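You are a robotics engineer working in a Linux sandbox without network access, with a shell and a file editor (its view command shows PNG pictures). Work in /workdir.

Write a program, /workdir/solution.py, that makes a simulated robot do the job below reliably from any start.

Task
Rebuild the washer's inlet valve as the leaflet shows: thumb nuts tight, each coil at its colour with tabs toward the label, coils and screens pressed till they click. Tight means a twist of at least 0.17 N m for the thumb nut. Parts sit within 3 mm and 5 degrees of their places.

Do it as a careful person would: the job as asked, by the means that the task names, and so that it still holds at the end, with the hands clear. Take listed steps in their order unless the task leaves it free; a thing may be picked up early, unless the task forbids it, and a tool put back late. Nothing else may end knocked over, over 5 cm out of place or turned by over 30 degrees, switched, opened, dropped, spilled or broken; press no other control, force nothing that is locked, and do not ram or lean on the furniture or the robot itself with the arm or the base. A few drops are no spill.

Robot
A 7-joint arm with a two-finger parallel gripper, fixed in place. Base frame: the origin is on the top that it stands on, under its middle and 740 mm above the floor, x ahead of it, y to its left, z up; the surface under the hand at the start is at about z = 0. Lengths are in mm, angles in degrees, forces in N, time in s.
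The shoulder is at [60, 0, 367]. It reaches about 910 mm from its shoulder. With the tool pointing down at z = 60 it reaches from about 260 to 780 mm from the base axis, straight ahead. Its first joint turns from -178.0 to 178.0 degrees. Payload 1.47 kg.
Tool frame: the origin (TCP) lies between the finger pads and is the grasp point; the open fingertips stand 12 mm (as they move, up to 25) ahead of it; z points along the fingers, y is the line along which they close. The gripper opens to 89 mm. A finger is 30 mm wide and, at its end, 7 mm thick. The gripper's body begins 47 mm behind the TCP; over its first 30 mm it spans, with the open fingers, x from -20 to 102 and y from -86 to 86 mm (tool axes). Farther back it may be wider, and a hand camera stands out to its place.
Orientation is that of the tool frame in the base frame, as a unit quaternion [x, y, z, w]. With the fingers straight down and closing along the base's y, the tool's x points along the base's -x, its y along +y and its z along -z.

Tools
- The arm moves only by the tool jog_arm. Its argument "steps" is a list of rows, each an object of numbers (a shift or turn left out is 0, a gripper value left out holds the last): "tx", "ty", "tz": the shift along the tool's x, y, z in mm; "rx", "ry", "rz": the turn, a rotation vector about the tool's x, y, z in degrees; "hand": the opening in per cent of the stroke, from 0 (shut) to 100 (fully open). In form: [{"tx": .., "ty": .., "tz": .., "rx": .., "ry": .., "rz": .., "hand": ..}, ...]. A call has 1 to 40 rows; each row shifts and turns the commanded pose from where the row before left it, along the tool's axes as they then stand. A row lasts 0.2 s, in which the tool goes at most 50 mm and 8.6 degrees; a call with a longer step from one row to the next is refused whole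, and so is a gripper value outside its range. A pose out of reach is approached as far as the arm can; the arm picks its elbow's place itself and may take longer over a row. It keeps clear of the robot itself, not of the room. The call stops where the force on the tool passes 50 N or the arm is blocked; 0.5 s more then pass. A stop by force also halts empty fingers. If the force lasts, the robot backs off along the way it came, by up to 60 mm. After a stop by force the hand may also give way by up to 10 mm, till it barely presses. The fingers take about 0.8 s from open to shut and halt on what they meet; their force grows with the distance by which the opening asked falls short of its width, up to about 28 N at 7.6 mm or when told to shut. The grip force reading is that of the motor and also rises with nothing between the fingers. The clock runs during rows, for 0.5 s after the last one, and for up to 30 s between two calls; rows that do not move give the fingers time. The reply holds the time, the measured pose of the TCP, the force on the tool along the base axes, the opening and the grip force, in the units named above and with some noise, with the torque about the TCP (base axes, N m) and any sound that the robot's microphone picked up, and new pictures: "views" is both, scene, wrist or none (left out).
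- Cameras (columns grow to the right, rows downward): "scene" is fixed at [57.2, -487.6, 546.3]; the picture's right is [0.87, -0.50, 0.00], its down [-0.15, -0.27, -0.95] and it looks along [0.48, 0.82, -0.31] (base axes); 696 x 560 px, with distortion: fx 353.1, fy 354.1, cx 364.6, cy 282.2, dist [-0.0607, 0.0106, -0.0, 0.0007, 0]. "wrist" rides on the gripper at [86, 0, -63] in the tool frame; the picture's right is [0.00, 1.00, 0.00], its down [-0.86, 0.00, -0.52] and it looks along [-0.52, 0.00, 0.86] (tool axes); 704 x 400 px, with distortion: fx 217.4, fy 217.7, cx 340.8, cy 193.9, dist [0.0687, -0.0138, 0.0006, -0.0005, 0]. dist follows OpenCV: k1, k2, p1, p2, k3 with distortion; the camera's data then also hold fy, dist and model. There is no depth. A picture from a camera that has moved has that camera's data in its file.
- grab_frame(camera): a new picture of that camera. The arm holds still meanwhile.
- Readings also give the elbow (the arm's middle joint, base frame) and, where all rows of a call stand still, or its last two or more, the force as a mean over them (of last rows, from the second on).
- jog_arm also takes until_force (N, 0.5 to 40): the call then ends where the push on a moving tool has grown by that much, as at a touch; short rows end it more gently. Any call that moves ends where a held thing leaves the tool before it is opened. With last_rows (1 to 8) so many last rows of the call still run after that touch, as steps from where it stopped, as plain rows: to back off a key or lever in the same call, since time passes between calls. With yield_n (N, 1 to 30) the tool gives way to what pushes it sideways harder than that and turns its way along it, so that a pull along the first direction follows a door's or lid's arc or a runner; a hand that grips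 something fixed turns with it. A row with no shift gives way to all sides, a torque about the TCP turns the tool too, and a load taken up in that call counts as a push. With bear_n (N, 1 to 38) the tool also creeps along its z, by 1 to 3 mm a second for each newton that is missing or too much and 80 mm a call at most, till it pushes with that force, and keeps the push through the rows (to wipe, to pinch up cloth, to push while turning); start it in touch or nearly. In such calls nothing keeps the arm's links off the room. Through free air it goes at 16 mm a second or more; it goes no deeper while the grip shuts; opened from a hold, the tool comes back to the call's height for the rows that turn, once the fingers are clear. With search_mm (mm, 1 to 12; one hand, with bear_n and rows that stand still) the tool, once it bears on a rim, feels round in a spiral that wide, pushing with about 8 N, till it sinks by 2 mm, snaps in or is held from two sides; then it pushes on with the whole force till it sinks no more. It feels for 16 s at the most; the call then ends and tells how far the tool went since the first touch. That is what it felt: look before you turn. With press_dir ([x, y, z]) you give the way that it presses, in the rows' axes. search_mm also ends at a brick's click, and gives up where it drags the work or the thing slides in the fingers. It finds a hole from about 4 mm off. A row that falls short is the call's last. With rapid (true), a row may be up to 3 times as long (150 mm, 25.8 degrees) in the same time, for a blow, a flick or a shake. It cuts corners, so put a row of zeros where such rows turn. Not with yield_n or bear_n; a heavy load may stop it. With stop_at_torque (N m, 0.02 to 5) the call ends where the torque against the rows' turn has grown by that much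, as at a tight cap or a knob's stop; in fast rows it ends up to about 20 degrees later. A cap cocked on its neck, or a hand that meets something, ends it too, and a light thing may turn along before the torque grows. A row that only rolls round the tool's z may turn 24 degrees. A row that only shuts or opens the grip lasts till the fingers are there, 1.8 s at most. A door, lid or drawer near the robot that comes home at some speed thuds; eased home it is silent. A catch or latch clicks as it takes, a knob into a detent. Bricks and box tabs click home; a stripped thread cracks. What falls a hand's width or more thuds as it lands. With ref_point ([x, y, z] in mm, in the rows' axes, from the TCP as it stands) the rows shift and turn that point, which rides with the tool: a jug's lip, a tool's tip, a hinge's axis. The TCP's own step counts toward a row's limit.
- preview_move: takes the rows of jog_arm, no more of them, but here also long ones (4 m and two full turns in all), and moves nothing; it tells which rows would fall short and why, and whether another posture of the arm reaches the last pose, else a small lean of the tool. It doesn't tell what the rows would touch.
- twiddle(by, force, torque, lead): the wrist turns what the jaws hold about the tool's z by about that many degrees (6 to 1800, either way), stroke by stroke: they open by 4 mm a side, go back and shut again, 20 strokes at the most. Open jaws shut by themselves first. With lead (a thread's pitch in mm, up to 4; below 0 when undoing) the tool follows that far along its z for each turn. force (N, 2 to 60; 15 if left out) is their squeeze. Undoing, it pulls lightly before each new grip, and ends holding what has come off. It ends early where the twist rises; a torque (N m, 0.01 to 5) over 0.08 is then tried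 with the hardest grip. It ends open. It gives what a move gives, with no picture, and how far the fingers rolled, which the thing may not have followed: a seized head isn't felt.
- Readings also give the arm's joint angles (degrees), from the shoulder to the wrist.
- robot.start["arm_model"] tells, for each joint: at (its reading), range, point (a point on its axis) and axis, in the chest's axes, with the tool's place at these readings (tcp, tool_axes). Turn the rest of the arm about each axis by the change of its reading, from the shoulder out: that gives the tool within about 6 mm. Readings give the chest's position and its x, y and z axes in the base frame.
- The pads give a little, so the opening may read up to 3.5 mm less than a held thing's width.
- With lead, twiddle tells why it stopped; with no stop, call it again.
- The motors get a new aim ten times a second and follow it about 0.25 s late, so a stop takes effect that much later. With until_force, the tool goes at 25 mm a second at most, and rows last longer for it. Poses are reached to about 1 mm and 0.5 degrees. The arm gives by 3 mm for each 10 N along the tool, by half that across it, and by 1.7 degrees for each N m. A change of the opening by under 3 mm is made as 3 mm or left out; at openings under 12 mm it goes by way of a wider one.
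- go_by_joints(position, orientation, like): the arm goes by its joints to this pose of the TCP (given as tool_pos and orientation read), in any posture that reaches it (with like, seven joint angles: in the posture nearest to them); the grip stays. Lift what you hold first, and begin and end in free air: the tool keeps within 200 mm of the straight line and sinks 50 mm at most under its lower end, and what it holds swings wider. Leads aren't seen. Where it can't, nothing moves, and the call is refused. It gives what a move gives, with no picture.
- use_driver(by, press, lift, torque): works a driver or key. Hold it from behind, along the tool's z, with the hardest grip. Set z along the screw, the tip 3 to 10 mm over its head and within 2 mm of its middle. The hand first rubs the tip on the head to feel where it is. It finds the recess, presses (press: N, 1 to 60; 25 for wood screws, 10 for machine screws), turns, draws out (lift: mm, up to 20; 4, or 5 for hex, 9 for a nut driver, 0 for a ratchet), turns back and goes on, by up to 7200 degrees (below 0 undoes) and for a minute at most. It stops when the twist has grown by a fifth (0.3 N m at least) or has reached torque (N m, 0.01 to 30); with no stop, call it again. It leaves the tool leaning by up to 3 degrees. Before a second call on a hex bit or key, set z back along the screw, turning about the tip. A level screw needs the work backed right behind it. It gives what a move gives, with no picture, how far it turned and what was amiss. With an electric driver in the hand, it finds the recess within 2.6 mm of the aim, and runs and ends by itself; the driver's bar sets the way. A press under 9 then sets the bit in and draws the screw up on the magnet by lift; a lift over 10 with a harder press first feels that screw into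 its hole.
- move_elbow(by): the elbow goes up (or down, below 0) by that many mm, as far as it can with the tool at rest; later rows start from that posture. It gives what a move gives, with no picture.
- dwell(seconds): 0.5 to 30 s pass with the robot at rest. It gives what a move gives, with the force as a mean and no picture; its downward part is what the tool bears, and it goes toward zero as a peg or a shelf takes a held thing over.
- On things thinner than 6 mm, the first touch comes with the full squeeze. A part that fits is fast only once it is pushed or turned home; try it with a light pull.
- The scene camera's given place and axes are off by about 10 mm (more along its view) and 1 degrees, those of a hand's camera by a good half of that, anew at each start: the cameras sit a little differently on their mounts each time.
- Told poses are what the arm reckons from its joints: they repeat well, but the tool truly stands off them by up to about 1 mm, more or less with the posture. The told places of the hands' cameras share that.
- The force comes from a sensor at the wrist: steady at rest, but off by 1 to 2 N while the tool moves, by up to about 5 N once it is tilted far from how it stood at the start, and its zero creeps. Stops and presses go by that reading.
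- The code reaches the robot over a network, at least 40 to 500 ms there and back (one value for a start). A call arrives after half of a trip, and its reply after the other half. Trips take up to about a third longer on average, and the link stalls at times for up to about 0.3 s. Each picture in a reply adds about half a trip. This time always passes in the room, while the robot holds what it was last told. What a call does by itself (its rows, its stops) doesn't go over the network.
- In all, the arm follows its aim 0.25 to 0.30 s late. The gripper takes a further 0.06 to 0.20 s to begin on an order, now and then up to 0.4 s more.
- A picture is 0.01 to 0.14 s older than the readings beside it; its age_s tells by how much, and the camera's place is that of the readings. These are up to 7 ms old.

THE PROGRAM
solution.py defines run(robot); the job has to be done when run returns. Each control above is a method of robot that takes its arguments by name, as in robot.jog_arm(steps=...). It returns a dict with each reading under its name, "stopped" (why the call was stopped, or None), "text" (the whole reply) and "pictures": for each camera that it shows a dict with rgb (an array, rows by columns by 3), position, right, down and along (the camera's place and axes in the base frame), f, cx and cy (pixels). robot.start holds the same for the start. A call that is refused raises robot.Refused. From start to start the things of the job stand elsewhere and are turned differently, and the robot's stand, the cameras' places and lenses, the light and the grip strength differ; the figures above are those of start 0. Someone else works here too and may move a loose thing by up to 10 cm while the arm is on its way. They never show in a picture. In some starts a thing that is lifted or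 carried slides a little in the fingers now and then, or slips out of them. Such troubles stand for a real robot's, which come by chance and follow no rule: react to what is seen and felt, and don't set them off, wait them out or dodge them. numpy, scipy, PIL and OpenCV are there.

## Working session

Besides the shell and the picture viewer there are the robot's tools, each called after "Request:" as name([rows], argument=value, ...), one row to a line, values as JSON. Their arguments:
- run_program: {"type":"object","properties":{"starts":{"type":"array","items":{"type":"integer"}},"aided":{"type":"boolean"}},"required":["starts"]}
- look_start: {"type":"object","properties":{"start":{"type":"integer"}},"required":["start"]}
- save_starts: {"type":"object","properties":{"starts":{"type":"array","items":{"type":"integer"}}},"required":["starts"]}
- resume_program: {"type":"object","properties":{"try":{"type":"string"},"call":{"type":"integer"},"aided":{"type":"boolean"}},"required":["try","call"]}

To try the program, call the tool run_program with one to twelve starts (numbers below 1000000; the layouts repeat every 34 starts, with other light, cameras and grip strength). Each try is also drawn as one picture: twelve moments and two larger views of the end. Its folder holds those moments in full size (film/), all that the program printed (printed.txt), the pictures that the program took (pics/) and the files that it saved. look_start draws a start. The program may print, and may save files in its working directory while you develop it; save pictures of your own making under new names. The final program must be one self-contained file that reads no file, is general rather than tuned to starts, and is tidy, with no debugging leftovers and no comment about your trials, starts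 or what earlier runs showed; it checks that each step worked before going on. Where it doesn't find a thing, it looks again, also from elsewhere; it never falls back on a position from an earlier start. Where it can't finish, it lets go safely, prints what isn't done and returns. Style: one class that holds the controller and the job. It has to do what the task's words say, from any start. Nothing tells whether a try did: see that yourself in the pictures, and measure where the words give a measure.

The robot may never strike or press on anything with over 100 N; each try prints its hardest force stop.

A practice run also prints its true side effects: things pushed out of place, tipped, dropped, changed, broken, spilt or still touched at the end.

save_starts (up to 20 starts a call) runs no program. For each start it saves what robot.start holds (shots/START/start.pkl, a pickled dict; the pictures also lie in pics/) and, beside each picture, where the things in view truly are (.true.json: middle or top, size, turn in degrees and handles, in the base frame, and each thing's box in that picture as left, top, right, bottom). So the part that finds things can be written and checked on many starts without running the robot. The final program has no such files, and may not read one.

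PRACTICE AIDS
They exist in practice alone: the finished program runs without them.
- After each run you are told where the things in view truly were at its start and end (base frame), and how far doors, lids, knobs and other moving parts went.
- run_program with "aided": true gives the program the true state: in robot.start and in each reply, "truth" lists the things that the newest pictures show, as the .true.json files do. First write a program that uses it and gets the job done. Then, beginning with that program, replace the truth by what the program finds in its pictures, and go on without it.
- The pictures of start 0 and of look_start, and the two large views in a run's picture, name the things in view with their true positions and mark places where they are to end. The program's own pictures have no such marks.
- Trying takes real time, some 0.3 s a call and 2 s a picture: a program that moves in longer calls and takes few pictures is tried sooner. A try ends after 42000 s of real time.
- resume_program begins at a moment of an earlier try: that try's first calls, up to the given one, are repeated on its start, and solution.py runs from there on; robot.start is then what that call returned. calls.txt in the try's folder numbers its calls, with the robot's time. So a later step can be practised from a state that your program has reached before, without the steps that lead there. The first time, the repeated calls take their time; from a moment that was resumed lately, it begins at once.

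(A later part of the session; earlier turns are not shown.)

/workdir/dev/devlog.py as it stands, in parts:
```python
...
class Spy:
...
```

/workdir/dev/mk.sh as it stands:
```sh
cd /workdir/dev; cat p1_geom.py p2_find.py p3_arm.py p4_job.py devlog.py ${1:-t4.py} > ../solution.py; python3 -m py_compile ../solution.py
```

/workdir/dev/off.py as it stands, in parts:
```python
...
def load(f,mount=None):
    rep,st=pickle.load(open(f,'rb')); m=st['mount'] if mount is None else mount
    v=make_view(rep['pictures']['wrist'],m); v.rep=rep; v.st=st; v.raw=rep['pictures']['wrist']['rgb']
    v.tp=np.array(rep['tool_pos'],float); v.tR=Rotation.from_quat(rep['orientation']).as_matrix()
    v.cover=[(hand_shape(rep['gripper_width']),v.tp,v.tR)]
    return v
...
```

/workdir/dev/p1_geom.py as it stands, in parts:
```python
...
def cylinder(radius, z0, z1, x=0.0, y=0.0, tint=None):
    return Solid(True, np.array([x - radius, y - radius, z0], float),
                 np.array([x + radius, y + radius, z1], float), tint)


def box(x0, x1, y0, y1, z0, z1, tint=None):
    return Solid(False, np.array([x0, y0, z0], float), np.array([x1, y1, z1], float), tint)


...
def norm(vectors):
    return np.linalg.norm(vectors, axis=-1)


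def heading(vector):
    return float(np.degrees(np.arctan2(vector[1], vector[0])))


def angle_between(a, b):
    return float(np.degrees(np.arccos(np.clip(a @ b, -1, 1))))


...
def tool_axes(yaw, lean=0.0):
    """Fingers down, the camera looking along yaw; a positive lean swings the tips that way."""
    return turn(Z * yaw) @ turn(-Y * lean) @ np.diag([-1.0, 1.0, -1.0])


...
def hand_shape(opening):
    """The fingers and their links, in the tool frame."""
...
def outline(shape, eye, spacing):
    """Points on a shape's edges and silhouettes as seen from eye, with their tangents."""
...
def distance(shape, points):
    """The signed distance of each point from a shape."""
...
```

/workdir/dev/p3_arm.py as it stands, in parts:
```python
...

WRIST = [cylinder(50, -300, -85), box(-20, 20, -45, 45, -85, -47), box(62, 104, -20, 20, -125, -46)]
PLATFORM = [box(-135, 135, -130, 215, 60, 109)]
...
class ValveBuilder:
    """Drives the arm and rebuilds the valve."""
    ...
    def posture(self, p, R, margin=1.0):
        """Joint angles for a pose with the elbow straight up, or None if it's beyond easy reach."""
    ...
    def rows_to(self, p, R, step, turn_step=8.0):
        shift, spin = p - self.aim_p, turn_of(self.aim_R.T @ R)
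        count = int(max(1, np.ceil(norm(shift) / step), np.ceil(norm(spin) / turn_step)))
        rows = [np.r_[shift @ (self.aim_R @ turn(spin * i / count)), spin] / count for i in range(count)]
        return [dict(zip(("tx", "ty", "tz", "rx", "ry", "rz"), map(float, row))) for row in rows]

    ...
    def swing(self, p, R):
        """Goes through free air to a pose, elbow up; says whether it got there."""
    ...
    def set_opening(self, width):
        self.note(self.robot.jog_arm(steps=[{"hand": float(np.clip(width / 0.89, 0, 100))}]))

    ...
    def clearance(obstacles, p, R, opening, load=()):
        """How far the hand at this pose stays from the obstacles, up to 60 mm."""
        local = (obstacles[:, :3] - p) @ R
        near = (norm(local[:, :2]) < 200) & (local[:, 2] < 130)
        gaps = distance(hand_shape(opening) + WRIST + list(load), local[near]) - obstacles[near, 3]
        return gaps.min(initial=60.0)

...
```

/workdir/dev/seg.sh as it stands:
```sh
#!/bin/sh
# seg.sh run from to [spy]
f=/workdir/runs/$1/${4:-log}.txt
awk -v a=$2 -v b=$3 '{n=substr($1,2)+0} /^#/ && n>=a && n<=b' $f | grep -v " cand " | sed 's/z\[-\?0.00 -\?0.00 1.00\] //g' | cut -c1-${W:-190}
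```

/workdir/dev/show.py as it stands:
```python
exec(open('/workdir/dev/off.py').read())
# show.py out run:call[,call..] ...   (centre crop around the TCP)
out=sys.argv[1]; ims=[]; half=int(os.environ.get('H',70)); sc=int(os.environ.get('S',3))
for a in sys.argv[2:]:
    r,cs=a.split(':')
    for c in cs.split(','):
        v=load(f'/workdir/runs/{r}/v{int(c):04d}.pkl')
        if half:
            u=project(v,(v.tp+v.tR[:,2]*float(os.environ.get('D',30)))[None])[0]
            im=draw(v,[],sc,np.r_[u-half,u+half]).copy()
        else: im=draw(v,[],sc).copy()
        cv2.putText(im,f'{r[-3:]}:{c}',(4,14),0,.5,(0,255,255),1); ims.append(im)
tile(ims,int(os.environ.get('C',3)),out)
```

View /tmp/a.png

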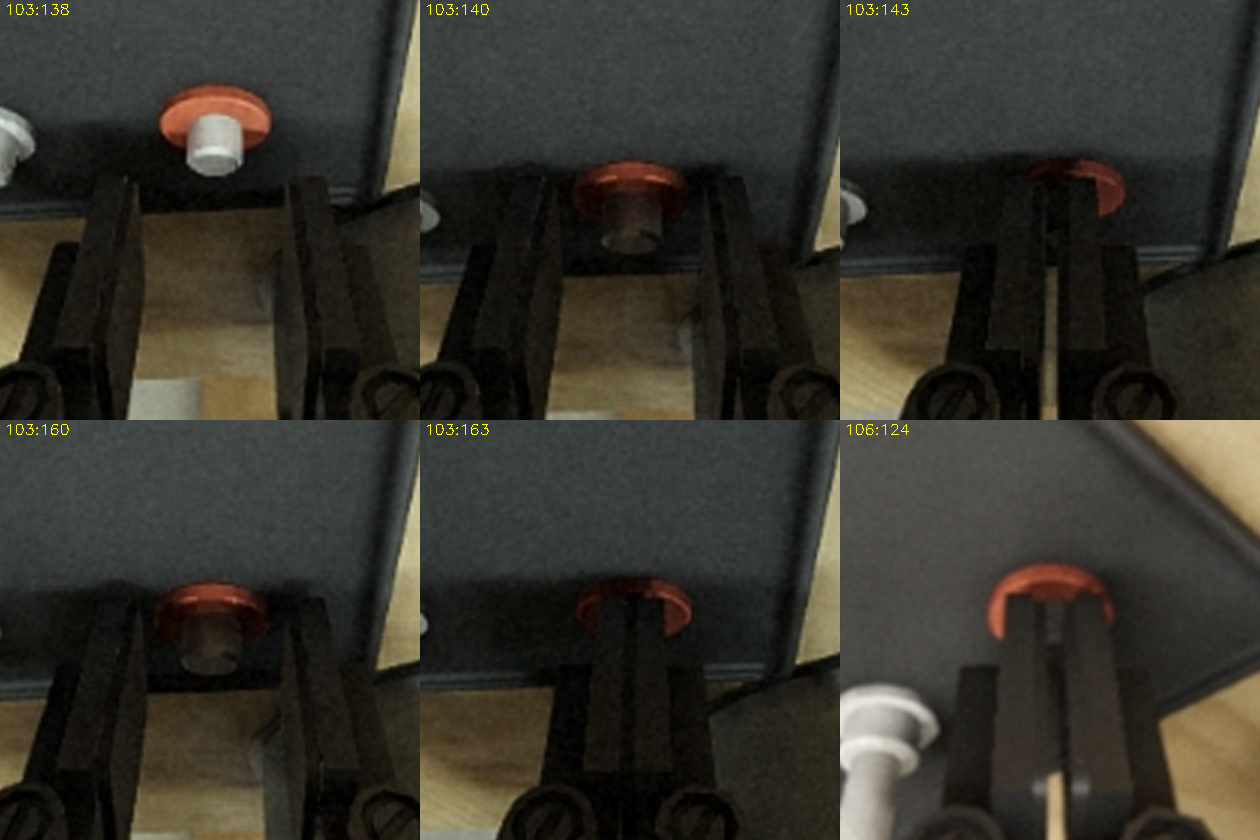

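```bash
cd /workdir/dev && grep -h "#118\|#132 \|#136 " ../runs/013_start106/spy.txt | cut -c100-520; W=400 ./seg.sh 013_start107 458 470 spy | cut -c1-420; ./seg.sh 013_start107 455 470
cat > t5.py <<'E'
def run(robot):
    robot=Spy(robot); Spy.me=robot; b=ValveBuilder(robot); Spy.job=b
    rng=np.random.default_rng(0); out=[]
    for w in (28,89):
        b.set_opening(w)
        for (x,y) in ((215,115),(200,200),(150,270),(80,290),(200,-130),(100,-220)):
            for roll in (0,50,-50,100):
                at=np.array([x,y,170.]); yaw=heading(b.shoulder-at)+roll
                away=(at-b.shoulder)*[1,1,0]; away/=norm(away)
                if not b.swing(at+away*70+40*Z,tool_axes(yaw)): continue
                for i in range(14 if w==28 else 5):
                    R=tool_axes(yaw+rng.uniform(-25,25),rng.uniform(0,25)); 
                    p0=np.r_[at[:2]+away[:2]*70,rng.uniform(25,90)]; p1=p0-away*150
                    rows=b.rows_to(p0,R,300,200)
                    n0=len(rows); d=(p1-p0)@R/30
                    rows+=[dict(tx=d[0],ty=d[1],tz=d[2])]*30
                    t=robot.preview_move(steps=rows)['text']
                    out.append((w,p0,p1,R,n0,t))
    pickle.dump(out,open('probe.pkl','wb'))
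E
sh mk.sh t5.py
```

```text
 0.0] T[-0.07, 0.0, -0.02] w27.5 g0.1  {'out of reach, approached as far as the arm can': "row 6 (row 6: the arm would meet the robot's body; short by 5.0 mm and 0.0 degrees)"}
, 8 (row 6: the arm would meet the robot's body; short by 12.0 mm and 0.0 degrees; no clear posture reaches the last pose from here; it does with the tool turned by [-11.0, 10.0, 2.0] degrees about the base axes)"}
, 6, 7, 8 (row 4: the arm would meet the robot's body; short by 13.0 mm and 0.0 degrees; no clear posture reaches the last pose from here; it does with the tool turned by [-1.0, 15.0, 2.0] degrees about the base axes)"}
#458 969.4 jog_arm n=1 tx=-0.63 ty=0.32 rz=-0.13 -> [432.3, 292.9, 126.2] F[-0.1, -0.1, 0.0] T[0.01, 0.0, 0.03] w28.0 g24.5  
#459 975.6 jog_arm until_force=4 n=29 tx=0.08 ty=0.09 tz=43.0 -> [432.2, 293.6, 89.0] F[-0.2, -0.1, 0.9] T[-0.03, 0.02, 0.01] w28.0 g25.0 stopped in row 28: force 
#460 977.9 jog_arm until_force=20 n=8 tx=0.02 ty=0.03 tz=11.84 -> [432.8, 293.8, 88.5] F[-1.2, -1.0, 4.0] T[-0.03, 0.05, 0.02] w28.0 g25.1 stopped in row 8: force 
#461 980.9 jog_arm until_force=30 n=11 tx=0.03 ty=0.03 tz=15.34 -> [432.8, 293.8, 87.3] F[-0.9, -0.9, 3.3] T[0.07, 0.02, 0.01] w28.0 g24.9 stopped in row 11: force {'heard': 'snap'}
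#462 981.7 jog_arm n=1 tz=0.14 -> [432.8, 293.8, 87.3] F[-1.1, -0.9, 3.4] T[0.06, 0.01, 0.01] w28.0 g25.0  
#463 982.7 jog_arm n=1 hand=43 -> [432.0, 293.5, 86.0] F[-0.1, 0.1, 0.3] T[0.0, 0.01, 0.02] w37.5 g0.1  
#464 983.9 jog_arm n=3 tx=-0.06 ty=-0.06 tz=-30.0 -> [431.7, 293.1, 116.6] F[-0.1, -0.1, 0.3] T[0.01, 0.0, 0.01] w37.5 g0.2  
#465 984.7 jog_arm views=wrist n=1 -> [431.8, 293.2, 116.5] F[0.1, 0.1, 0.3] T[-0.02, 0.02, 0.02] w37.5 g0.1  
#466 985.6 jog_arm views=wrist n=1 -> [431.8, 293.2, 116.5] F[0.0, -0.3, 0.4] T[0.05, 0.01, 0.02] w37.5 g0.1  
#467 988.1 jog_arm until_force=6 n=9 tx=-0.08 ty=-0.1 tz=-45.0 -> [431.8, 293.3, 161.6] F[0.1, 0.0, 0.4] T[-0.01, 0.03, 0.0] w37.5 g0.0  
#468 989.5 jog_arm n=1 hand=100 -> [431.8, 293.3, 161.4] F[0.0, 0.0, 0.5] T[0.0, 0.01, 0.0] w88.8 g0.0  
#469 993.1 go_by_joints p=[690.07 269.31 152.64] -> [690.1, 269.8, 152.6] F[0.2, 0.0, 0.4] T[0.0, 0.06, 0.01] w88.8 g0.0   J[22.4, 41.9, 0.8, 93.8, -0.8, 24.2, 0.4]
#470 993.9 jog_arm views=wrist n=1 -> [690.1, 269.4, 152.5] F[0.1, -0.2, 0.4] T[0.02, 0.05, 0.02] w88.8 g0.1  
#455 held (0.67, [-0.16 -0.33 -0.00], [-0.04 0.06 0.02]) (0.71, [-1.31 -0.15 1.26], [-0.03 0.98 0.02]) 0.62 <yellow coil [431.96 293.14 100.23] yaw-94.1>
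#455       TRUE yellow coil [432.0, 294.0, 118.0] y-94.0 t0 [100.0, 136.0]
#455 valve 0.79 [-0.07 -0.18 -0.00] -0.15
#457 held (0.69, [-0.55 0.00 -0.00], [-0.01 0.03 -0.00]) (0.72, [-0.98 0.05 0.53], [-0.00 0.97 -0.01]) 0.63 <yellow coil [432.36 293.14 92.13] yaw-94.1>
#457       TRUE yellow coil [432.0, 294.0, 110.0] y-94.0 t0 [92.0, 128.0]
#457 valve 0.79 [-0.27 0.65 -0.00] 0.13
#459 lower 4 [0.46 0.22 1.84] (-0.20, -0.10, 0.90) None
#460 lower 20 [1.06 0.42 1.34] (-1.20, -1.00, 4.00) None
#461 lower 30 [1.06 0.42 0.14] (-0.90, -0.90, 3.30) snap
#465 seat yellow coil 0.52 0.62 0.85 [-0.31 0.74 0.53] [1.68 0.48 -0.01] <yellow coil [431.83 293.63 53.09] yaw-94.1>
#465       TRUE yellow coil [433.0, 295.0, 71.0] y-94.0 t0 [53.0, 89.0]
#465 ===== blue coil 40.00 85.97
#465 TROUBLE the hand can't get at the blue coil
#466       TRUE inlet valve body [437.0, 294.0, 28.0] y-94.0 t0 [-3.0, 58.0] | diaphragm [429.0, 254.0, 44.0] y32.0 t0 [37.0, 50.0] | guide tube [433.0, 295.0, 61.0] y4.0 t0 [41.0, 81.0] | d
#468 ===== blue coil 40.00 86.03
#470 TROUBLE the hand can't get at the blue coil
```

Request:
run_program(starts=[3], aided=true)

```text
start 3: the program ran to its end; ended at 299 s after 506 calls; force stops 0; side effects: none; picture: runs/014_start3/film.png
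truly, at the start (base frame, mm): inlet valve body middle [353.0, 301.0, 26.0], turned -47.0 degrees; diaphragm middle [504.0, 573.0, 7.0], turned -123.0 degrees; guide tube middle [550.0, 543.0, 21.0], turned -123.0 degrees; diaphragm middle [474.0, 527.0, 7.0], turned -123.0 degrees; guide tube middle [520.0, 497.0, 21.0], turned -123.0 degrees; diaphragm middle [444.0, 481.0, 7.0], turned -123.0 degrees; guide tube middle [490.0, 451.0, 21.0], turned -123.0 degrees; retainer plate middle [317.0, 60.0, 13.0], turned -123.0 degrees; thumb nut middle [289.0, 120.0, 9.0], turned -123.0 degrees; thumb nut middle [251.0, 61.0, 9.0], turned -123.0 degrees; red coil middle [189.0, 65.0, 19.0], turned -123.0 degrees; yellow coil middle [259.0, 175.0, 19.0], turned -123.0 degrees; blue coil middle [224.0, 120.0, 19.0], turned -123.0 degrees; inlet screen middle [582.0, 492.0, 12.0], turned -123.0 degrees; inlet screen middle [550.0, 442.0, 12.0], turned -123.0 degrees; small red t-shirt middle [517.0, 54.0, 26.0], its own corners (two of the hem, then the upper outer ends) [[550.0, 46.0, 4.0], [532.0, 65.0, -3.0], [515.0, 158.0, -3.0], [485.0, -45.0, -3.0]], the middle of its top edge [471.0, 63.0, -3.0], 22% lying open
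truly, at the end (base frame, mm): inlet valve body middle [353.0, 301.0, 26.0], turned -47.0 degrees; diaphragm middle [504.0, 573.0, 7.0], turned -123.0 degrees; guide tube middle [550.0, 543.0, 21.0], turned -123.0 degrees; diaphragm middle [474.0, 527.0, 7.0], turned -123.0 degrees; guide tube middle [520.0, 497.0, 21.0], turned -123.0 degrees; diaphragm middle [444.0, 481.0, 7.0], turned -123.0 degrees; guide tube middle [490.0, 451.0, 21.0], turned -123.0 degrees; retainer plate middle [317.0, 60.0, 13.0], turned -123.0 degrees; thumb nut middle [289.0, 120.0, 9.0], turned -123.0 degrees; thumb nut middle [251.0, 61.0, 9.0], turned -123.0 degrees; red coil middle [189.0, 65.0, 19.0], turned -123.0 degrees; yellow coil middle [259.0, 175.0, 19.0], turned -123.0 degrees; blue coil middle [224.0, 120.0, 19.0], turned -123.0 degrees; inlet screen middle [582.0, 492.0, 12.0], turned -123.0 degrees; inlet screen middle [550.0, 442.0, 12.0], turned -123.0 degrees
```

```bash
cd /workdir/dev && cat > probe_an.py <<'E'
exec(open('/workdir/dev/off.py').read())
exec(open('/workdir/dev/p3_arm.py').read()+open('/workdir/dev/p4_job.py').read())
log=truth=lambda *a:None
out=pickle.load(open('/workdir/runs/014_start3/probe.pkl','rb'))
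from collections import Counter
C=Counter(); D=[]
for w,p0,p1,R,n0,t in out:
    m=re.search(r"\(row (\d+): ([^;]*); short by ([\d.]+)",t)
    if not m: C['ok']+=1; continue
    k=int(m[1])-n0; C[(m[2],k>0)]+=1
    if k>0 and 'body' in m[2]:
        D.append((w,p0+(p1-p0)*(k*5-float(m[3]))/150,R,float(m[3])))
print(C)
b=ValveBuilder(SimpleNamespace(start=pickle.load(open('/workdir/shots/3/start.pkl','rb'))))
pl=outline(PLATFORM,b.p,1)[0]; ob=np.c_[pl,np.zeros(len(pl))]
if __name__=='__main__':
  for w,p,R,s in D[::4]:
    j=b.posture(p,R,-20)
    print(w,p,'yaw%.0f lean%.0f'%(heading(-R[:,0]),angle_between(R[:,2],-Z)),s,'clr %.1f %.1f'%(b.clearance(ob,p,R,w),b.clearance(ob,p,R,89)),None if j is None else j.round())
E
python3 probe_an.py; cat plan_test.py
```

```text
Counter({("the arm would meet the robot's body", True): 430, ('joint 4 at its end (1 is at the shoulder)', True): 16, 'ok': 9, ('joint 1, 3 at its end (1 is at the shoulder)', True): 1})
28 [183.72  91.71  27.66] yaw-136 lean7 6.0 clr 3.3 -4.5 [ 39.  17.   0. 180.   3. -11.  -7.]
28 [178.9   88.13  72.43] yaw-125 lean1 5.0 clr -3.3 -9.8 [ 41.  -9.   0. 190.   9.  -1. -22.]
28 [178.1   87.53  67.28] yaw-119 lean17 4.0 clr -4.7 -6.1 [ 39.  -2.   0. 178. -18.  21.  -4.]
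28 [166.07  78.58  45.92] yaw-150 lean14 4.0 clr 2.7 -8.2 [ 44.   6.   0. 180.  24.   8. -10.]
28 [198.15 102.46  28.81] yaw-106 lean22 4.0 clr 12.0 -2.2 [ 39.  17.   0. 166. -40.  19.   5.]
28 [189.33  95.89  68.68] yaw-89 lean7 3.0 clr 0.1 -7.1 [ 26.  -3.   0. 181. -52.   9. -13.]
28 [171.68  82.76  89.68] yaw-97 lean16 6.0 clr -1.8 5.0 [ 43. -17.   0. 183. -22.  27. -19.]
28 [166.07  78.58  87.22] yaw-175 lean25 4.0 clr 12.2 18.0 [ 27.  -7.   0. 176.  16.  35.   7.]
28 [167.67  79.77  29.33] yaw145 lean21 6.0 clr 5.3 -3.3 [ 32.  16.   0. 171.  86.  19. -20.]
28 [255.91 145.45  43.75] yaw-28 lean14 6.0 clr 2.4 2.4 [  32.   15.    0.  161. -104.   12.  -17.]
28 [233.45 128.73  27.8 ] yaw-48 lean23 8.0 clr -4.5 -4.5 [ 43.  19.   0. 162. -90.  23.   2.]
28 [203.77 106.64  52.94] yaw-65 lean10 6.0 clr 3.2 -11.1 [ 26.   8.   0. 172. -86.  10.  -3.]
28 [186.83 181.14  68.41] yaw-106 lean20 7.0 clr -0.8 -9.3 [ 58.   8.   0. 161. -11.  30.  -6.]
28 [177.67 168.03  61.49] yaw-130 lean23 6.0 clr 2.2 -5.6 [ 54.  10.   0. 161.   3.  31.   1.]
28 [198.85 198.36  45.78] yaw-101 lean15 3.0 clr 10.6 -7.8 [ 56.  14.   0. 161. -18.  19.  -6.]
28 [204.58 206.56  29.09] yaw-91 lean10 8.0 clr 15.7 -14.6 [ 51.  19.   0. 161. -37.  10.  -1.]
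28 [171.37 159.01  81.48] yaw-96 lean2 5.0 clr -2.6 6.2 [ 53.  -7.   0. 182.  -7.   7. -23.]
28 [202.86 204.1   37.82] yaw-95 lean14 5.0 clr 14.4 -8.5 [ 55.  17.   0. 159. -23.  18.  -6.]
28 [206.87 209.84  29.24] yaw-67 lean23 7.0 clr 10.2 -10.9 [ 61.  21.   0. 154. -44.  26.  -9.]
28 [158.77 140.97  25.02] yaw166 lean10 8.0 clr 0.7 -1.6 [ 65.  19.   0. 165. 103.  10. -24.]
28 [165.07 149.99  81.15] yaw-154 lean12 4.0 clr 3.1 -1.2 [ 54.  -5.   0. 176.  16.  20.  12.]
28 [198.85 198.36  32.97] yaw-29 lean15 3.0 clr -4.4 -4.4 [ 52.  18.   0. 160. -90.  14.  -9.]
28 [166.79 152.45  89.81] yaw-23 lean20 7.0 clr -3.6 -4.3 [ 62. -10.   0. 179. -66.  22. -31.]
28 [201.72 202.46  61.69] yaw-40 lean22 3.0 clr 2.6 -7.5 [ 62.  10.   0. 162. -61.  24. -19.]
28 [174.23 163.11  58.29] yaw-3 lean5 5.0 clr 12.6 12.6 [  70.    8.    0.  181.   25.  -11. -132.]
28 [136.43 229.2   64.74] yaw-98 lean16 7.0 clr -0.3 3.3 [ 73.  10.   0. 160.  -6.  26.  -4.]
28 [136.11 228.25  71.53] yaw-127 lean8 6.0 clr 3.0 11.7 [ 72.   4.   0. 168.   9.  15.   9.]
28 [137.06 231.1   88.41] yaw-104 lean5 4.0 clr 5.8 14.2 [ 72.  -1.   0. 170.  -1.  16.  -3.]
28 [143.37 250.07  27.64] yaw-57 lean11 4.0 clr 2.8 -4.7 [ 68.  20.   0. 158. -48.  12.  -7.]
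28 [142.43 247.23  69.93] yaw-42 lean19 6.0 clr -5.6 -6.3 [ 77.   9.   0. 160. -40.  26. -22.]
28 [141.16 243.43  45.99] yaw-79 lean0 7.0 clr 0.3 -4.8 [ 72.  14.   0. 169.   0.  -3. -30.]
28 [142.43 247.23  75.59] yaw-34 lean21 6.0 clr -3.3 -8.2 [ 79.   8.   0. 160. -45.  28. -24.]
28 [134.54 223.5   32.14] yaw-150 lean19 6.0 clr 0.3 0.3 [ 69.  19.   0. 158.  34.  21.   5.]
28 [141.79 245.33  70.22] yaw-172 lean17 4.0 clr -0.1 2.6 [ 67.   9.   0. 161.  38.  25.  23.]
28 [140.53 241.53  69.06] yaw-148 lean21 5.0 clr 0.1 14.6 [ 66.  12.   0. 156.  22.  32.  13.]
28 [143.69 251.02  76.27] yaw-23 lean16 5.0 clr -4.6 -3.4 [ 74.   6.   0. 163. -51.  20. -33.]
28 [142.43 247.23  78.38] yaw-30 lean19 6.0 clr -2.8 -5.1 [ 78.   6.   0. 162. -47.  26. -27.]
28 [150.95 272.85  65.55] yaw-5 lean10 3.0 clr 5.1 -9.4 [ 67.  11.   0. 161. -60.  11. -49.]
28 [152.84 278.54  30.29] yaw-12 lean21 4.0 clr 11.9 -2.9 [ 75.  22.   0. 152. -77.  22. -16.]
28 [ 76.31 236.13  79.13] yaw-89 lean13 6.0 clr 0.9 8.6 [ 86.   4.   0. 164.  -3.  25.  -2.]
28 [ 77.2 249.1  53.2] yaw-112 lean0 4.0 clr -0.9 -6.8 [ 86.  11.   0. 171.  -1.  -1.  19.]
28 [ 76.99 246.1   53.1 ] yaw-111 lean5 6.0 clr -0.2 -5.5 [ 89.  11.   0. 168.  15.   7.   5.]
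28 [ 76.92 245.11  61.93] yaw-55 lean18 5.0 clr -1.8 -4.0 [ 90.  11.   0. 159. -24.  27. -12.]
28 [ 77.81 258.07  65.85] yaw-35 lean14 8.0 clr -3.6 -5.0 [ 88.   9.   0. 162. -35.  21. -22.]
28 [ 77.67 256.08  39.07] yaw-50 lean12 6.0 clr 4.3 -9.1 [ 85.  16.   0. 160. -36.  14. -10.]
28 [ 76.58 240.12  72.84] yaw-65 lean15 5.0 clr -0.8 -7.5 [ 88.   6.   0. 163. -16.  25. -12.]
28 [ 76.85 244.11  71.07] yaw-131 lean12 4.0 clr -4.4 -7.9 [ 85.   6.   0. 164.  21.  21.  16.]
28 [ 79.18 278.03  25.43] yaw-163 lean17 8.0 clr 9.4 -3.4 [ 85.  22.   0. 153.  56.  19.  13.]
28 [ 78.22 264.06  68.47] yaw-162 lean19 4.0 clr -2.6 -7.0 [ 81.  10.   0. 159.  41.  26.  23.]
28 [ 79.38 281.02  26.64] yaw-5 lean23 6.0 clr 12.6 -2.2 [ 93.  23.   0. 152. -71.  25. -12.]
28 [ 77.47 253.09  81.99] yaw21 lean11 3.0 clr -3.2 -1.5 [ 80.   2.   0. 168. -69.  10. -53.]
28 [ 79.66 285.01  29.91] yaw24 lean22 5.0 clr -1.1 -2.5 [  89.   21.    0.  154. -103.   21.  -12.]
28 [ 79.52 283.02  44.13] yaw0 lean6 8.0 clr 14.0 -13.7 [ 78.  17.   0. 158. -63.   7. -40.]
28 [165.53 -98.05  46.57] yaw141 lean20 3.0 clr -1.3 -2.2 [-43.   8.   0. 174.  -4.  18.   0.]
28 [ 184.6  -115.72   54.48] yaw120 lean6 4.0 clr -2.1 -1.8 [-25.   6.   0. 177.  60.   4. -25.]
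28 [163.33 -96.01  57.44] yaw148 lean10 5.0 clr -4.8 -2.8 [-51.   0.   0. 183. -26.   7.   7.]
28 [ 168.47 -100.77   84.29] yaw-150 lean18 7.0 clr 6.6 -1.0 [-35. -13.   0. 183. -43.  24. -23.]
28 [149.4  -83.09  55.22] yaw-178 lean20 6.0 clr -0.6 -1.4 [-40.   2.   0. 179. -45.  19.   3.]
28 [150.87 -84.45  37.98] yaw-170 lean16 3.0 clr -0.5 -2.7 [-49.  12.   0. 175. -82.  14.  23.]
28 [ 180.93 -112.32   72.73] yaw86 lean8 4.0 clr -5.2 -2.2 [-36.  -6.   0. 182.  40.  11.  18.]
28 [ 178.73 -110.28   72.86] yaw92 lean9 6.0 clr -5.4 -4.2 [-38.  -6.   0. 182.  34.  12.  16.]
28 [ 184.6  -115.72   53.02] yaw109 lean9 4.0 clr -3.4 -7.0 [-32.   6.   0. 176.  49.   7. -10.]
28 [ 170.67 -102.81   80.8 ] yaw-126 lean25 5.0 clr 1.8 -7.1 [-27.  -9.   0. 181. -66.  27. -17.]
28 [ 178.   -109.6    89.49] yaw-139 lean12 5.0 clr 8.6 -1.8 [-43. -17.   0. 185. -43.  17. -42.]
28 [ 171.4  -103.49   66.87] yaw-135 lean21 6.0 clr -2.8 -5.7 [-36.  -2.   0. 178. -72.  21.  -9.]
28 [ 175.07 -106.88   26.  ] yaw-139 lean19 6.0 clr 3.2 -5.5 [-39.  17.   0. 168. -97.  19.  17.]
28 [  89.1  -159.98   68.29] yaw117 lean0 4.0 clr -7.5 -9.2 [-80.  -3.   0. 188.   0.  -4. -17.]
28 [  87.67 -152.11   37.17] yaw107 lean12 6.0 clr -2.3 -2.1 [-92.  12.   0. 175. -40.   6.  22.]
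28 [  87.85 -153.09   59.69] yaw120 lean21 7.0 clr -2.6 -6.2 [-77.   5.   0. 172. -15.  25.  -2.]
28 [  91.96 -175.72   57.82] yaw144 lean21 5.0 clr 2.5 -6.2 [-74.   7.   0. 169. -33.  24.  -6.]
28 [  89.64 -162.93   84.91] yaw172 lean14 7.0 clr -5.1 8.2 [-77. -11.   0. 182. -42.  19. -29.]
28 [  95.53 -195.4    52.88] yaw171 lean7 5.0 clr 10.5 -10.7 [-92.   9.   0. 170. -76.   8.  -7.]
28 [  90.17 -165.89   77.26] yaw30 lean6 5.0 clr -2.2 -4.1 [-70.  -8.   0. 183.  46.   8.  34.]
28 [  91.24 -171.79   69.24] yaw33 lean7 6.0 clr -5.6 -6.8 [-69.  -2.   0. 179.  59.   8.  19.]
28 [  88.92 -159.     75.04] yaw57 lean2 3.0 clr -0.7 -7.3 [-68.  -8.   0. 187.  30.   3.  25.]
28 [  88.21 -155.06   78.28] yaw62 lean13 4.0 clr -1.0 -4.3 [-82.  -8.   0. 180.  23.  20.  13.]
28 [  93.57 -184.58   71.27] yaw-157 lean19 4.0 clr -5.5 -9.1 [-77.  -1.   0. 175. -83.  19. -18.]
28 [  91.24 -171.79   76.95] yaw179 lean17 6.0 clr -3.9 2.3 [-76.  -5.   0. 177. -55.  20. -21.]
28 [  90.53 -167.85   78.8 ] yaw-166 lean0 7.0 clr -2.1 1.8 [-82. -10.   0. 187.  -6.   2. -90.]
89 [160.45  74.4   36.95] yaw-166 lean14 7.0 clr 2.5 2.5 [ 53.  13.   0. 175.  71.   9. -33.]
89 [219.81 118.58  50.51] yaw-76 lean10 6.0 clr -3.1 -3.1 [ 29.   9.   0. 170. -69.  11.  -5.]
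89 [206.98 109.03  61.45] yaw-106 lean8 5.0 clr -2.8 -2.8 [ 28.   2.   0. 177. -42.   8.  -4.]
89 [170.08  81.56  44.26] yaw164 lean3 4.0 clr -1.2 -1.2 [ 30.  13.   0. 188.  -6. -19.  51.]
89 [186.92  94.1   40.36] yaw-30 lean1 5.0 clr -5.0 -5.0 [  38.   16.    0.  185.    1.  -21. -113.]
89 [197.71 196.72  73.33] yaw-107 lean13 6.0 clr -4.0 -4.0 [ 56.   6.   0. 164. -10.  23.  -8.]
89 [212.02 217.22  54.53] yaw-83 lean21 6.0 clr -4.9 -4.9 [ 60.  16.   0. 154. -25.  30. -13.]
89 [162.78 146.71  34.2 ] yaw-172 lean2 5.0 clr 1.5 1.5 [ 50.  16.   0. 180.  -6. -15.  48.]
89 [206.87 209.84  30.51] yaw-13 lean5 7.0 clr -7.7 -7.7 [ 42.  21.   0. 156. -97.   4. -28.]
89 [201.72 202.46  50.91] yaw-16 lean19 3.0 clr -6.4 -6.4 [ 56.  12.   0. 162. -93.  18. -16.]
89 [127.91 203.58  87.42] yaw-129 lean22 5.0 clr 9.9 9.9 [ 68.   4.   0. 162.  10.  36.   7.]
89 [151.58 274.74  31.93] yaw-44 lean10 5.0 clr -2.5 -2.5 [ 68.  21.   0. 155. -49.  12. -19.]
89 [134.54 223.5   38.44] yaw-138 lean18 6.0 clr 0.9 0.9 [ 70.  17.   0. 160.  23.  21.   5.]
89 [161.05 303.21  28.27] yaw-1 lean19 5.0 clr 4.2 4.2 [ 72.  24.   0. 149. -84.  18. -24.]
89 [ 76.17 234.13  70.65] yaw-92 lean6 4.0 clr 2.0 2.0 [ 86.   4.   0. 170.  -1.  12.  -1.]
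89 [ 78.02 261.07  67.34] yaw-53 lean13 6.0 clr 0.9 0.9 [ 88.   9.   0. 160. -22.  22. -17.]
89 [ 78.84 273.04  47.58] yaw-44 lean8 3.0 clr -5.8 -5.8 [ 83.  15.   0. 160. -34.  12. -19.]
89 [ 77.95 260.07  65.51] yaw-127 lean8 5.0 clr -2.3 -2.3 [ 87.   8.   0. 164.  18.  15.  17.]
89 [ 79.93 289.    52.57] yaw-17 lean15 4.0 clr -6.2 -6.2 [ 87.  15.   0. 156. -50.  18. -27.]
89 [ 180.93 -112.32   34.86] yaw119 lean20 4.0 clr 0.6 0.6 [-43.  14.   0. 170.  22.  17.  -4.]
89 [156.   -89.21  48.61] yaw-171 lean16 5.0 clr 0.0 0.0 [-47.   6.   0. 177. -67.  15.  11.]
89 [ 197.07 -127.28   68.73] yaw100 lean13 6.0 clr -0.7 -0.7 [-43.   1.   0. 174.  26.  18.  11.]
89 [ 210.27 -139.52   40.61] yaw90 lean1 4.0 clr -7.2 -7.2 [-44.  14.   0. 177.  -3. -11.  48.]
89 [ 206.6  -136.12   34.02] yaw-119 lean20 4.0 clr 2.3 2.3 [ -39.   15.    0.  166. -102.   21.    3.]
89 [  88.21 -155.06   55.39] yaw104 lean7 4.0 clr -0.6 -0.6 [-90.   3.   0. 181. -29.   4.  15.]
89 [  94.82 -191.47   27.14] yaw137 lean0 6.0 clr -5.6 -5.6 [-80.  20.   0. 178.   0. -18. -37.]
89 [  93.92 -186.55   40.24] yaw44 lean13 6.0 clr -4.1 -4.1 [-74.  13.   0. 169.  67.  12.  -5.]
89 [  93.92 -186.55   38.47] yaw53 lean1 6.0 clr -4.7 -4.7 [-81.  15.   0. 180.  -2. -14.  48.]
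89 [  94.64 -190.48   87.99] yaw-172 lean4 5.0 clr 1.3 1.3 [-84. -10.   0. 183. -24.   8. -69.]
import os,json; os.chdir('/tmp')
exec(open('/workdir/solution.py').read()); exec(open('/workdir/dev/off.py').read())
for s in range(34):
    d=pickle.load(open(f'/workdir/shots/{s}/start.pkl','rb')); T={}
    for c in ('scene','wrist'):
        for t in json.load(open(f'/workdir/shots/{s}/pics/000_{c}.true.json'))['things']: T[(t['name'],tuple(t['centre']))]=t
    T=list(T.values()); b=ValveBuilder(SimpleNamespace(start=d)); v=[t for t in T if t['name']=='inlet valve body'][0]; R=turn(Z*v['yaw'])
    b.valve=Thing('valve',np.r_[v['centre'][:2],v['foot_top_z'][0]]-5*R[:,1],R); b.loose=true_things(T); out=[]; t0=time.time()
    for l in T:
        if 'leaflet' in l['name']:
            R=turn(Z*l['yaw']); sg=np.sign((l['centre']-b.valve.p)@R[:,1]); g=grid(spread(210,10),np.arange(70,297,10))
            b.tall=np.r_[l['centre'][:2],b.valve.p[2]]+np.c_[g[:,0],sg*(-96+g[:,1]*.47),g[:,1]*.88]@R.T
    places = [(kind, x, 0) for kind in ("diaphragm", "guide tube") for x in CUPS] + [("retainer plate", 0, 0)]+[("thumb nut", x, 0) for x in STUDS] + [("screen", x, PORT_Y) for x in PORTS]+[(colour + " coil", x, 0) for colour, x in zip(COLOURS, CUPS)]
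    for kind,x,y in places:
        seat = Thing(kind, np.array([x, y, HANDLING[kind].seat_z]), np.eye(3))
        c=[p for p in b.loose if p.kind==kind]
        if c:
            part=b.find(kind); b.loose=[p for p in b.loose if p is not part]; g=next(b.grips(part,seat),None)
            if g is None: out.append(kind+'NONE'+str(part.p))
            else:
                b.aim_p,b.aim_R=g[0]+20*Z,g[1]; b.opening=HANDLING[kind].width; b.held=relative(part,*g); q=next(b.seatings(b.held,seat)); r=b.route(q[0]+Z*(10+HANDLING[kind].entry),q[1])
                out.append('%d'%round(np.degrees(np.arcsin(-g[1][2,0])))+('X' if r is None else '' if r[1][2]<152 else '^%d'%r[1][2])+('' if b.posture(g[0]-110*g[1][:,2],g[1]) is not None else 'U')); b.held=None
        else: out.append('.')
        b.fitted.append(seat)
    print(s,len(b.tall)>0,' '.join(out),'%.1fs'%(time.time()-t0))
```

```bash
cd /workdir/dev && cat > probe2.py <<'E'
__name__='x'
exec(open('/workdir/dev/probe_an.py').read())
from scipy.optimize import minimize
D=[d for d in D if (j:=b.posture(d[1],d[2],-20)) is not None and j[3]<178 and d[1][2]<75]
pts=np.vstack([outline([box(-135,135,-130,215,z,z)],b.p,0.5)[0] for z in (60,72,85,97,109)])
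L=[]
for w,p,R,s in D:
    l=(pts-p)@R; L.append((w,l[norm(l)<170]))
def clr(x,ret=0):
    W=[cylinder(x[0],-300,-x[1]), box(-x[2],x[2],-x[3],x[3],-x[1],-x[4]), box(20,x[5],-x[6],x[6],-125,-x[7])]
    c=np.array([distance(hand_shape(w)+W,l).min() for w,l in L])
    return c if ret else np.mean(np.where(c>0,3*c*c,c*c*.5))
x0=np.array([50,85,20,45,47,104,20,46.])
print(len(D),np.percentile(clr(x0,1),[0,10,50,90,97,100]))
r=minimize(clr,x0+[0,0,0,12,0,0,0,0],method='Powell',options=dict(maxfev=500,xtol=.3)); print(r.x,np.percentile(clr(r.x,1),[0,10,50,90,97,100]))
c=clr(r.x,1)
for i in np.argsort(-c)[:8]:
    w,p,R,s=D[i]; print(w,p,'yaw%.0f lean%.0f'%(heading(-R[:,0]),angle_between(R[:,2],-Z)),s,c[i].round(1))
E
python3 probe2.py
```

```text
Counter({("the arm would meet the robot's body", True): 430, ('joint 4 at its end (1 is at the shoulder)', True): 16, 'ok': 9, ('joint 1, 3 at its end (1 is at the shoulder)', True): 1})
285 [-17.21  -5.34  -0.32   9.37  13.31  15.4 ]
[-697.93   31.31  236.48  331.21   30.74  107.81   13.39  100.66] [-9.51 -4.8  -0.28 -0.18  0.29  4.21]
89 [161.05 303.21  28.27] yaw-1 lean19 5.0 4.2
89 [136.11 228.25  70.61] yaw-99 lean25 6.0 1.5
89 [206.87 209.84  30.51] yaw-13 lean5 7.0 1.3
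28 [140.85 242.48  72.64] yaw-149 lean15 6.0 0.6
89 [150.   270.    41.91] yaw12 lean4 5.0 0.5
89 [ 222.73 -151.08   34.21] yaw-99 lean2 6.0 0.5
89 [138.32 234.89  64.24] yaw-88 lean0 3.0 0.5
28 [245.48 137.69  33.1 ] yaw-24 lean6 3.0 0.4
```

```bash
cd /workdir/dev && sed -i '/^r=minimize/,$d' probe2.py && cat >> probe2.py <<'E'
for a,bb,z in product((20,24),(56,60,64),(47,58)):
    print(a,bb,z,np.percentile(clr(np.array([50,85,a,bb,z,104,20,46.]),1),[0,10,50,90,97,100]))
c=clr(np.array([50,85,20,60,47,104,20,46.]),1)
for i in np.argsort(-c)[:8]:
    w,p,R,s=D[i]; print(w,p,'yaw%.0f lean%.0f'%(heading(-R[:,0]),angle_between(R[:,2],-Z)),s,c[i].round(1))
E
python3 probe2.py
```

```text
Counter({("the arm would meet the robot's body", True): 430, ('joint 4 at its end (1 is at the shoulder)', True): 16, 'ok': 9, ('joint 1, 3 at its end (1 is at the shoulder)', True): 1})
285 [-17.21  -5.34  -0.32   9.37  13.31  15.4 ]
20 56 47 [-17.21  -5.38  -0.53   7.45  11.38  13.41]
20 56 58 [-17.21  -5.34  -0.4    8.1   11.86  14.04]
20 60 47 [-17.21  -5.44  -1.01   4.35   7.38   9.41]
20 60 58 [-17.21  -5.34  -0.49   5.27   8.39  10.97]
20 64 47 [-17.21  -5.65  -1.6    2.46   4.31   5.71]
20 64 58 [-17.21  -5.58  -0.93   3.86   5.43   8.19]
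24 56 47 [-17.21  -5.48  -1.13   7.17  11.19  13.4 ]
24 56 58 [-17.21  -5.34  -0.58   7.45  11.57  14.04]
24 60 47 [-17.21  -5.78  -1.54   4.1    7.2    9.4 ]
24 60 58 [-17.21  -5.44  -0.8    5.1    8.2   10.97]
24 64 47 [-17.21  -6.45  -2.48   1.93   4.21   5.71]
24 64 58 [-17.21  -5.74  -1.44   3.38   5.34   8.19]
28 [204.58 206.56  29.09] yaw-91 lean10 8.0 9.4
28 [ 204.4  -134.08   51.6 ] yaw81 lean5 6.0 9.4
28 [ 205.13 -134.76   49.42] yaw74 lean7 7.0 9.2
28 [204.57 107.24  50.46] yaw-89 lean8 7.0 8.9
28 [202.97 106.04  57.49] yaw-96 lean24 5.0 8.4
28 [153.47 280.44  43.01] yaw-13 lean7 6.0 8.3
28 [ 79.52 283.02  44.13] yaw0 lean6 8.0 8.0
28 [202.86 204.1   37.82] yaw-95 lean14 5.0 7.6
```

```bash
cd /workdir/dev && sed -i 's/box(-20, 20, -45, 45, -85, -47)/box(-21, 21, -66, 66, -85, -48)/' p3_arm.py; export W=150; for a in "101 243 249" "101 450 457" "104 218 224" "104 277 283" "105 246 252" "107 138 142" "107 250 256" "104 518 526"; do set -- $a; echo "== $1"; ./seg.sh 013_start$1 $2 $3 | grep -v sighted; done; grep -E "^#(470|475) " ../runs/013_start107/log.txt | cut -c1-130
```

```text
== 101
#249 yaws [0.15 0.06 0.15 0.06]
#249 sight 0.14 0.14 <retainer plate [503.21 -398.20 4.79] yaw80.9>
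#249 TROUBLE the retainer plate isn't where it was
== 101
#451 grip [207.00 -275.97 30.63] [0.00 0.00 177.53] [0.00 0.00 -1.00]
#457 yaws [0.66 0.45 0.48 0.37]
#457 sight 0.10 0.64 <yellow coil [207.05 -275.65 -3.21] yaw177.1>
#457 TROUBLE the yellow coil isn't where it was
== 104
#218 grip [642.22 76.07 37.19] [-0.00 -0.00 -103.83] [0.00 0.00 -1.00]
#224 yaws [0.24 0.03 0.24 0.03]
#224 sight 0.23 0.23 <retainer plate [639.28 78.73 11.66] yaw-105.8>
#224 TROUBLE the retainer plate isn't where it was
== 104
#283 sight 0.06 0.06 <thumb nut [297.01 -72.48 3.66] yaw-0.0>
#283 TROUBLE the thumb nut isn't where it was
== 105
#250 sight 0.36 0.36 <thumb nut [278.81 166.54 2.69] yaw-0.0>
#250       TRUE thumb nut [289.0, 120.0, 11.0] y-123.0 t0 [3.0, 20.0]
#252 sight 0.27 0.27 <thumb nut [280.78 165.31 2.69] yaw-0.0>
#252 TROUBLE the thumb nut isn't where it was
== 107
#142 sight 0.02 0.04 <guide tube [273.87 278.62 2.59] yaw-0.0>
#142 TROUBLE the guide tube isn't where it was
== 107
#250 sight 0.83 0.83 <retainer plate [686.25 382.35 10.41] yaw-172.4>
#250       TRUE retainer plate [686.0, 384.0, 14.0] y8.0 t0 [10.0, 18.0]
#253 REF 33.50 <retainer plate [686.44 382.13 10.38] yaw-172.4>
#253       TRUE retainer plate [687.0, 383.0, 14.0] y8.0 t0 [10.0, 18.0]
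#255 TROUBLE the retainer plate isn't in the fingers
#256       TRUE inlet valve body [437.0, 294.0, 28.0] y-94.0 t0 [-3.0, 58.0] | diaphragm [429.0, 254.0, 44.0] y32.0 t0 [37.0, 50.0] | guide tube [432.
== 104
#519 sight 0.67 0.67 <blue coil [765.96 34.82 3.66] yaw-7.8>
#519       TRUE blue coil [766.0, 36.0, 22.0] y-8.0 t0 [4.0, 40.0]
#521 sight 0.64 0.64 <blue coil [765.25 35.02 3.01] yaw-8.7>
#521       TRUE blue coil [766.0, 36.0, 22.0] y-8.0 t0 [4.0, 40.0]
#524 REF 28.00 <blue coil [765.45 34.20 3.22] yaw-8.4>
#524       TRUE blue coil [765.0, 35.0, 22.0] y-9.0 t0 [4.0, 40.0]
#525 TROUBLE the blue coil isn't in the fingers
#526       TRUE inlet valve body [522.0, 91.0, 29.0] y-16.0 t0 [-1.0, 60.0] | diaphragm [559.0, 76.0, 45.0] y-22.0 t0 [39.0, 52.0] | guide tube [559.0
#470    cand 0.64 <blue coil [700.93 273.42 2.59] z[-0.00 0.00 1.00] yaw9.8>
#470    cand 0.83 <guide tube [687.61 127.72 2.59] z[0.00 0.00 1.00] yaw-0.0>
#470 TROUBLE the hand can't get at the blue coil
#475    cand 0.64 <blue coil [700.89 273.49 2.59] z[-0.00 0.00 1.00] yaw9.9>
#475    cand 0.89 <guide tube [687.93 127.92 2.59] z[-0.00 0.00 1.00] yaw-0.0>
#475 TROUBLE the hand can't get at the blue coil
```

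```bash
cd /workdir/dev && cat > tr.py <<'E'
import pickle,sys,glob,numpy as np
# tr.py run kind from to : true poses of a kind in successive pictures (only changes)
r,kind,a,b=sys.argv[1:5]; seen=set()
for f in sorted(glob.glob(f'/workdir/runs/{r}/v*.pkl')):
    n=int(f[-8:-4])
    if int(a)<=n<=int(b):
        for t in pickle.load(open(f,'rb'))[0].get('truth') or []:
            k=(t['name'],tuple(t['centre']),t.get('yaw'),t.get('tilt'))
            if kind in t['name'] and k not in seen: seen.add(k); print(n,*k)
E
W=330 ./seg.sh 013_start107 252 256 spy; python3 tr.py 013_start107 plate 240 265; W=330 ./seg.sh 013_start104 523 526 spy; python3 tr.py 013_start104 'blue coil' 500 545; python3 tr.py 013_start107 'guide tube' 1 150; python3 tr.py 013_start107 'tray' 1 500; W=150 ./seg.sh 013_start107 134 150;  H=0 S=1 C=2 python3 show.py /tmp/a.png 013_start101:249,457 013_start104:283 013_start105:250 013_start107:142,470
```

```text
#252 397.9 jog_arm n=1 hand=28 -> [683.9, 381.6, 37.2] F[-0.5, -0.7, 0.5] T[0.07, -0.08, 0.0] w33.5 g23.0  
#253 398.8 jog_arm views=wrist n=1 -> [683.9, 381.7, 37.1] F[-0.1, -0.3, 0.7] T[0.06, -0.07, 0.02] w33.5 g23.0  
#254 400.2 jog_arm n=4 tx=2.09 tz=-19.89 -> [683.2, 381.3, 56.8] F[0.2, -0.3, -0.8] T[0.05, 0.04, 0.02] w33.5 g23.8  
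#255 401.7 jog_arm n=4 tz=-91.21 -> [673.5, 380.8, 147.6] F[-0.1, -0.2, 0.2] T[0.03, -0.03, 0.0] w24.8 g0.0 stopped in row 4: the held thing left the tool; the commanded pose is now the measured one 
#256 402.5 jog_arm views=wrist n=1 -> [673.8, 380.7, 147.5] F[0.0, -0.3, 0.4] T[0.04, 0.0, 0.01] w24.8 g0.0  
240 retainer plate (686.0, 384.0, 14.0) 8.0 0
253 retainer plate (687.0, 383.0, 14.0) 8.0 0
256 retainer plate (679.0, 382.0, 14.0) 7.0 0
#523 1124.9 jog_arm n=1 hand=21 -> [765.8, 34.1, 36.5] F[0.4, 0.2, 0.5] T[-0.04, 0.05, 0.01] w28.0 g23.4  
#524 1125.8 jog_arm views=wrist n=1 -> [765.8, 34.1, 36.5] F[0.5, 0.4, 0.6] T[-0.07, 0.06, 0.01] w28.0 g23.9  
#525 1127.3 jog_arm n=4 tz=-20.0 -> [766.4, 34.3, 56.9] F[0.3, 0.1, 0.4] T[-0.03, 0.04, 0.01] w23.2 g1.5  
#526 1127.8 jog_arm views=wrist n=1 -> [766.3, 34.5, 56.8] F[0.2, 0.1, 0.6] T[-0.05, 0.02, 0.01] w19.2 g0.3 stopped in row 1: the held thing left the tool; the commanded pose is now the measured one 
500 blue coil (766.0, 36.0, 22.0) -8.0 0
524 blue coil (765.0, 35.0, 22.0) -9.0 0
526 blue coil (769.0, 37.0, 22.0) -8.0 0
3 guide tube (158.0, 258.0, 22.0) 8.0 0
3 guide tube (213.0, 265.0, 22.0) 8.0 0
3 guide tube (268.0, 272.0, 22.0) 8.0 0
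65 guide tube (283.0, 298.0, 22.0) 12.0 0
9 diaphragm tray (213.0, 265.0, 2.0) 8.0 0
38 coil tray (694.0, 329.0, 4.0) 8.0 0
#136 seat diaphragm 0.78 0.78 0.65 [0.75 -0.14 0.02] [-0.14 0.41 -0.01] <diaphragm [429.42 253.60 37.59] yaw-93.9>
#136       TRUE diaphragm [429.0, 254.0, 44.0] y32.0 t0 [37.0, 50.0]
#136 ===== guide tube -40.00 29.03
#136 grip [267.65 271.06 43.39] [-0.00 -0.00 -127.45] [0.00 0.00 -1.00]
#142 sight 0.02 0.04 <guide tube [273.87 278.62 2.59] yaw-0.0>
#142 TROUBLE the guide tube isn't where it was
#143       TRUE inlet valve body [437.0, 294.0, 28.0] y-94.0 t0 [-3.0, 58.0] | diaphragm [429.0, 254.0, 44.0] y32.0 t0 [37.0, 50.0] | guide tube [158.
#145 ===== guide tube -40.00 29.54
#145 grip [213.03 263.84 43.39] [-0.00 -0.00 -120.11] [0.00 0.00 -1.00]
```

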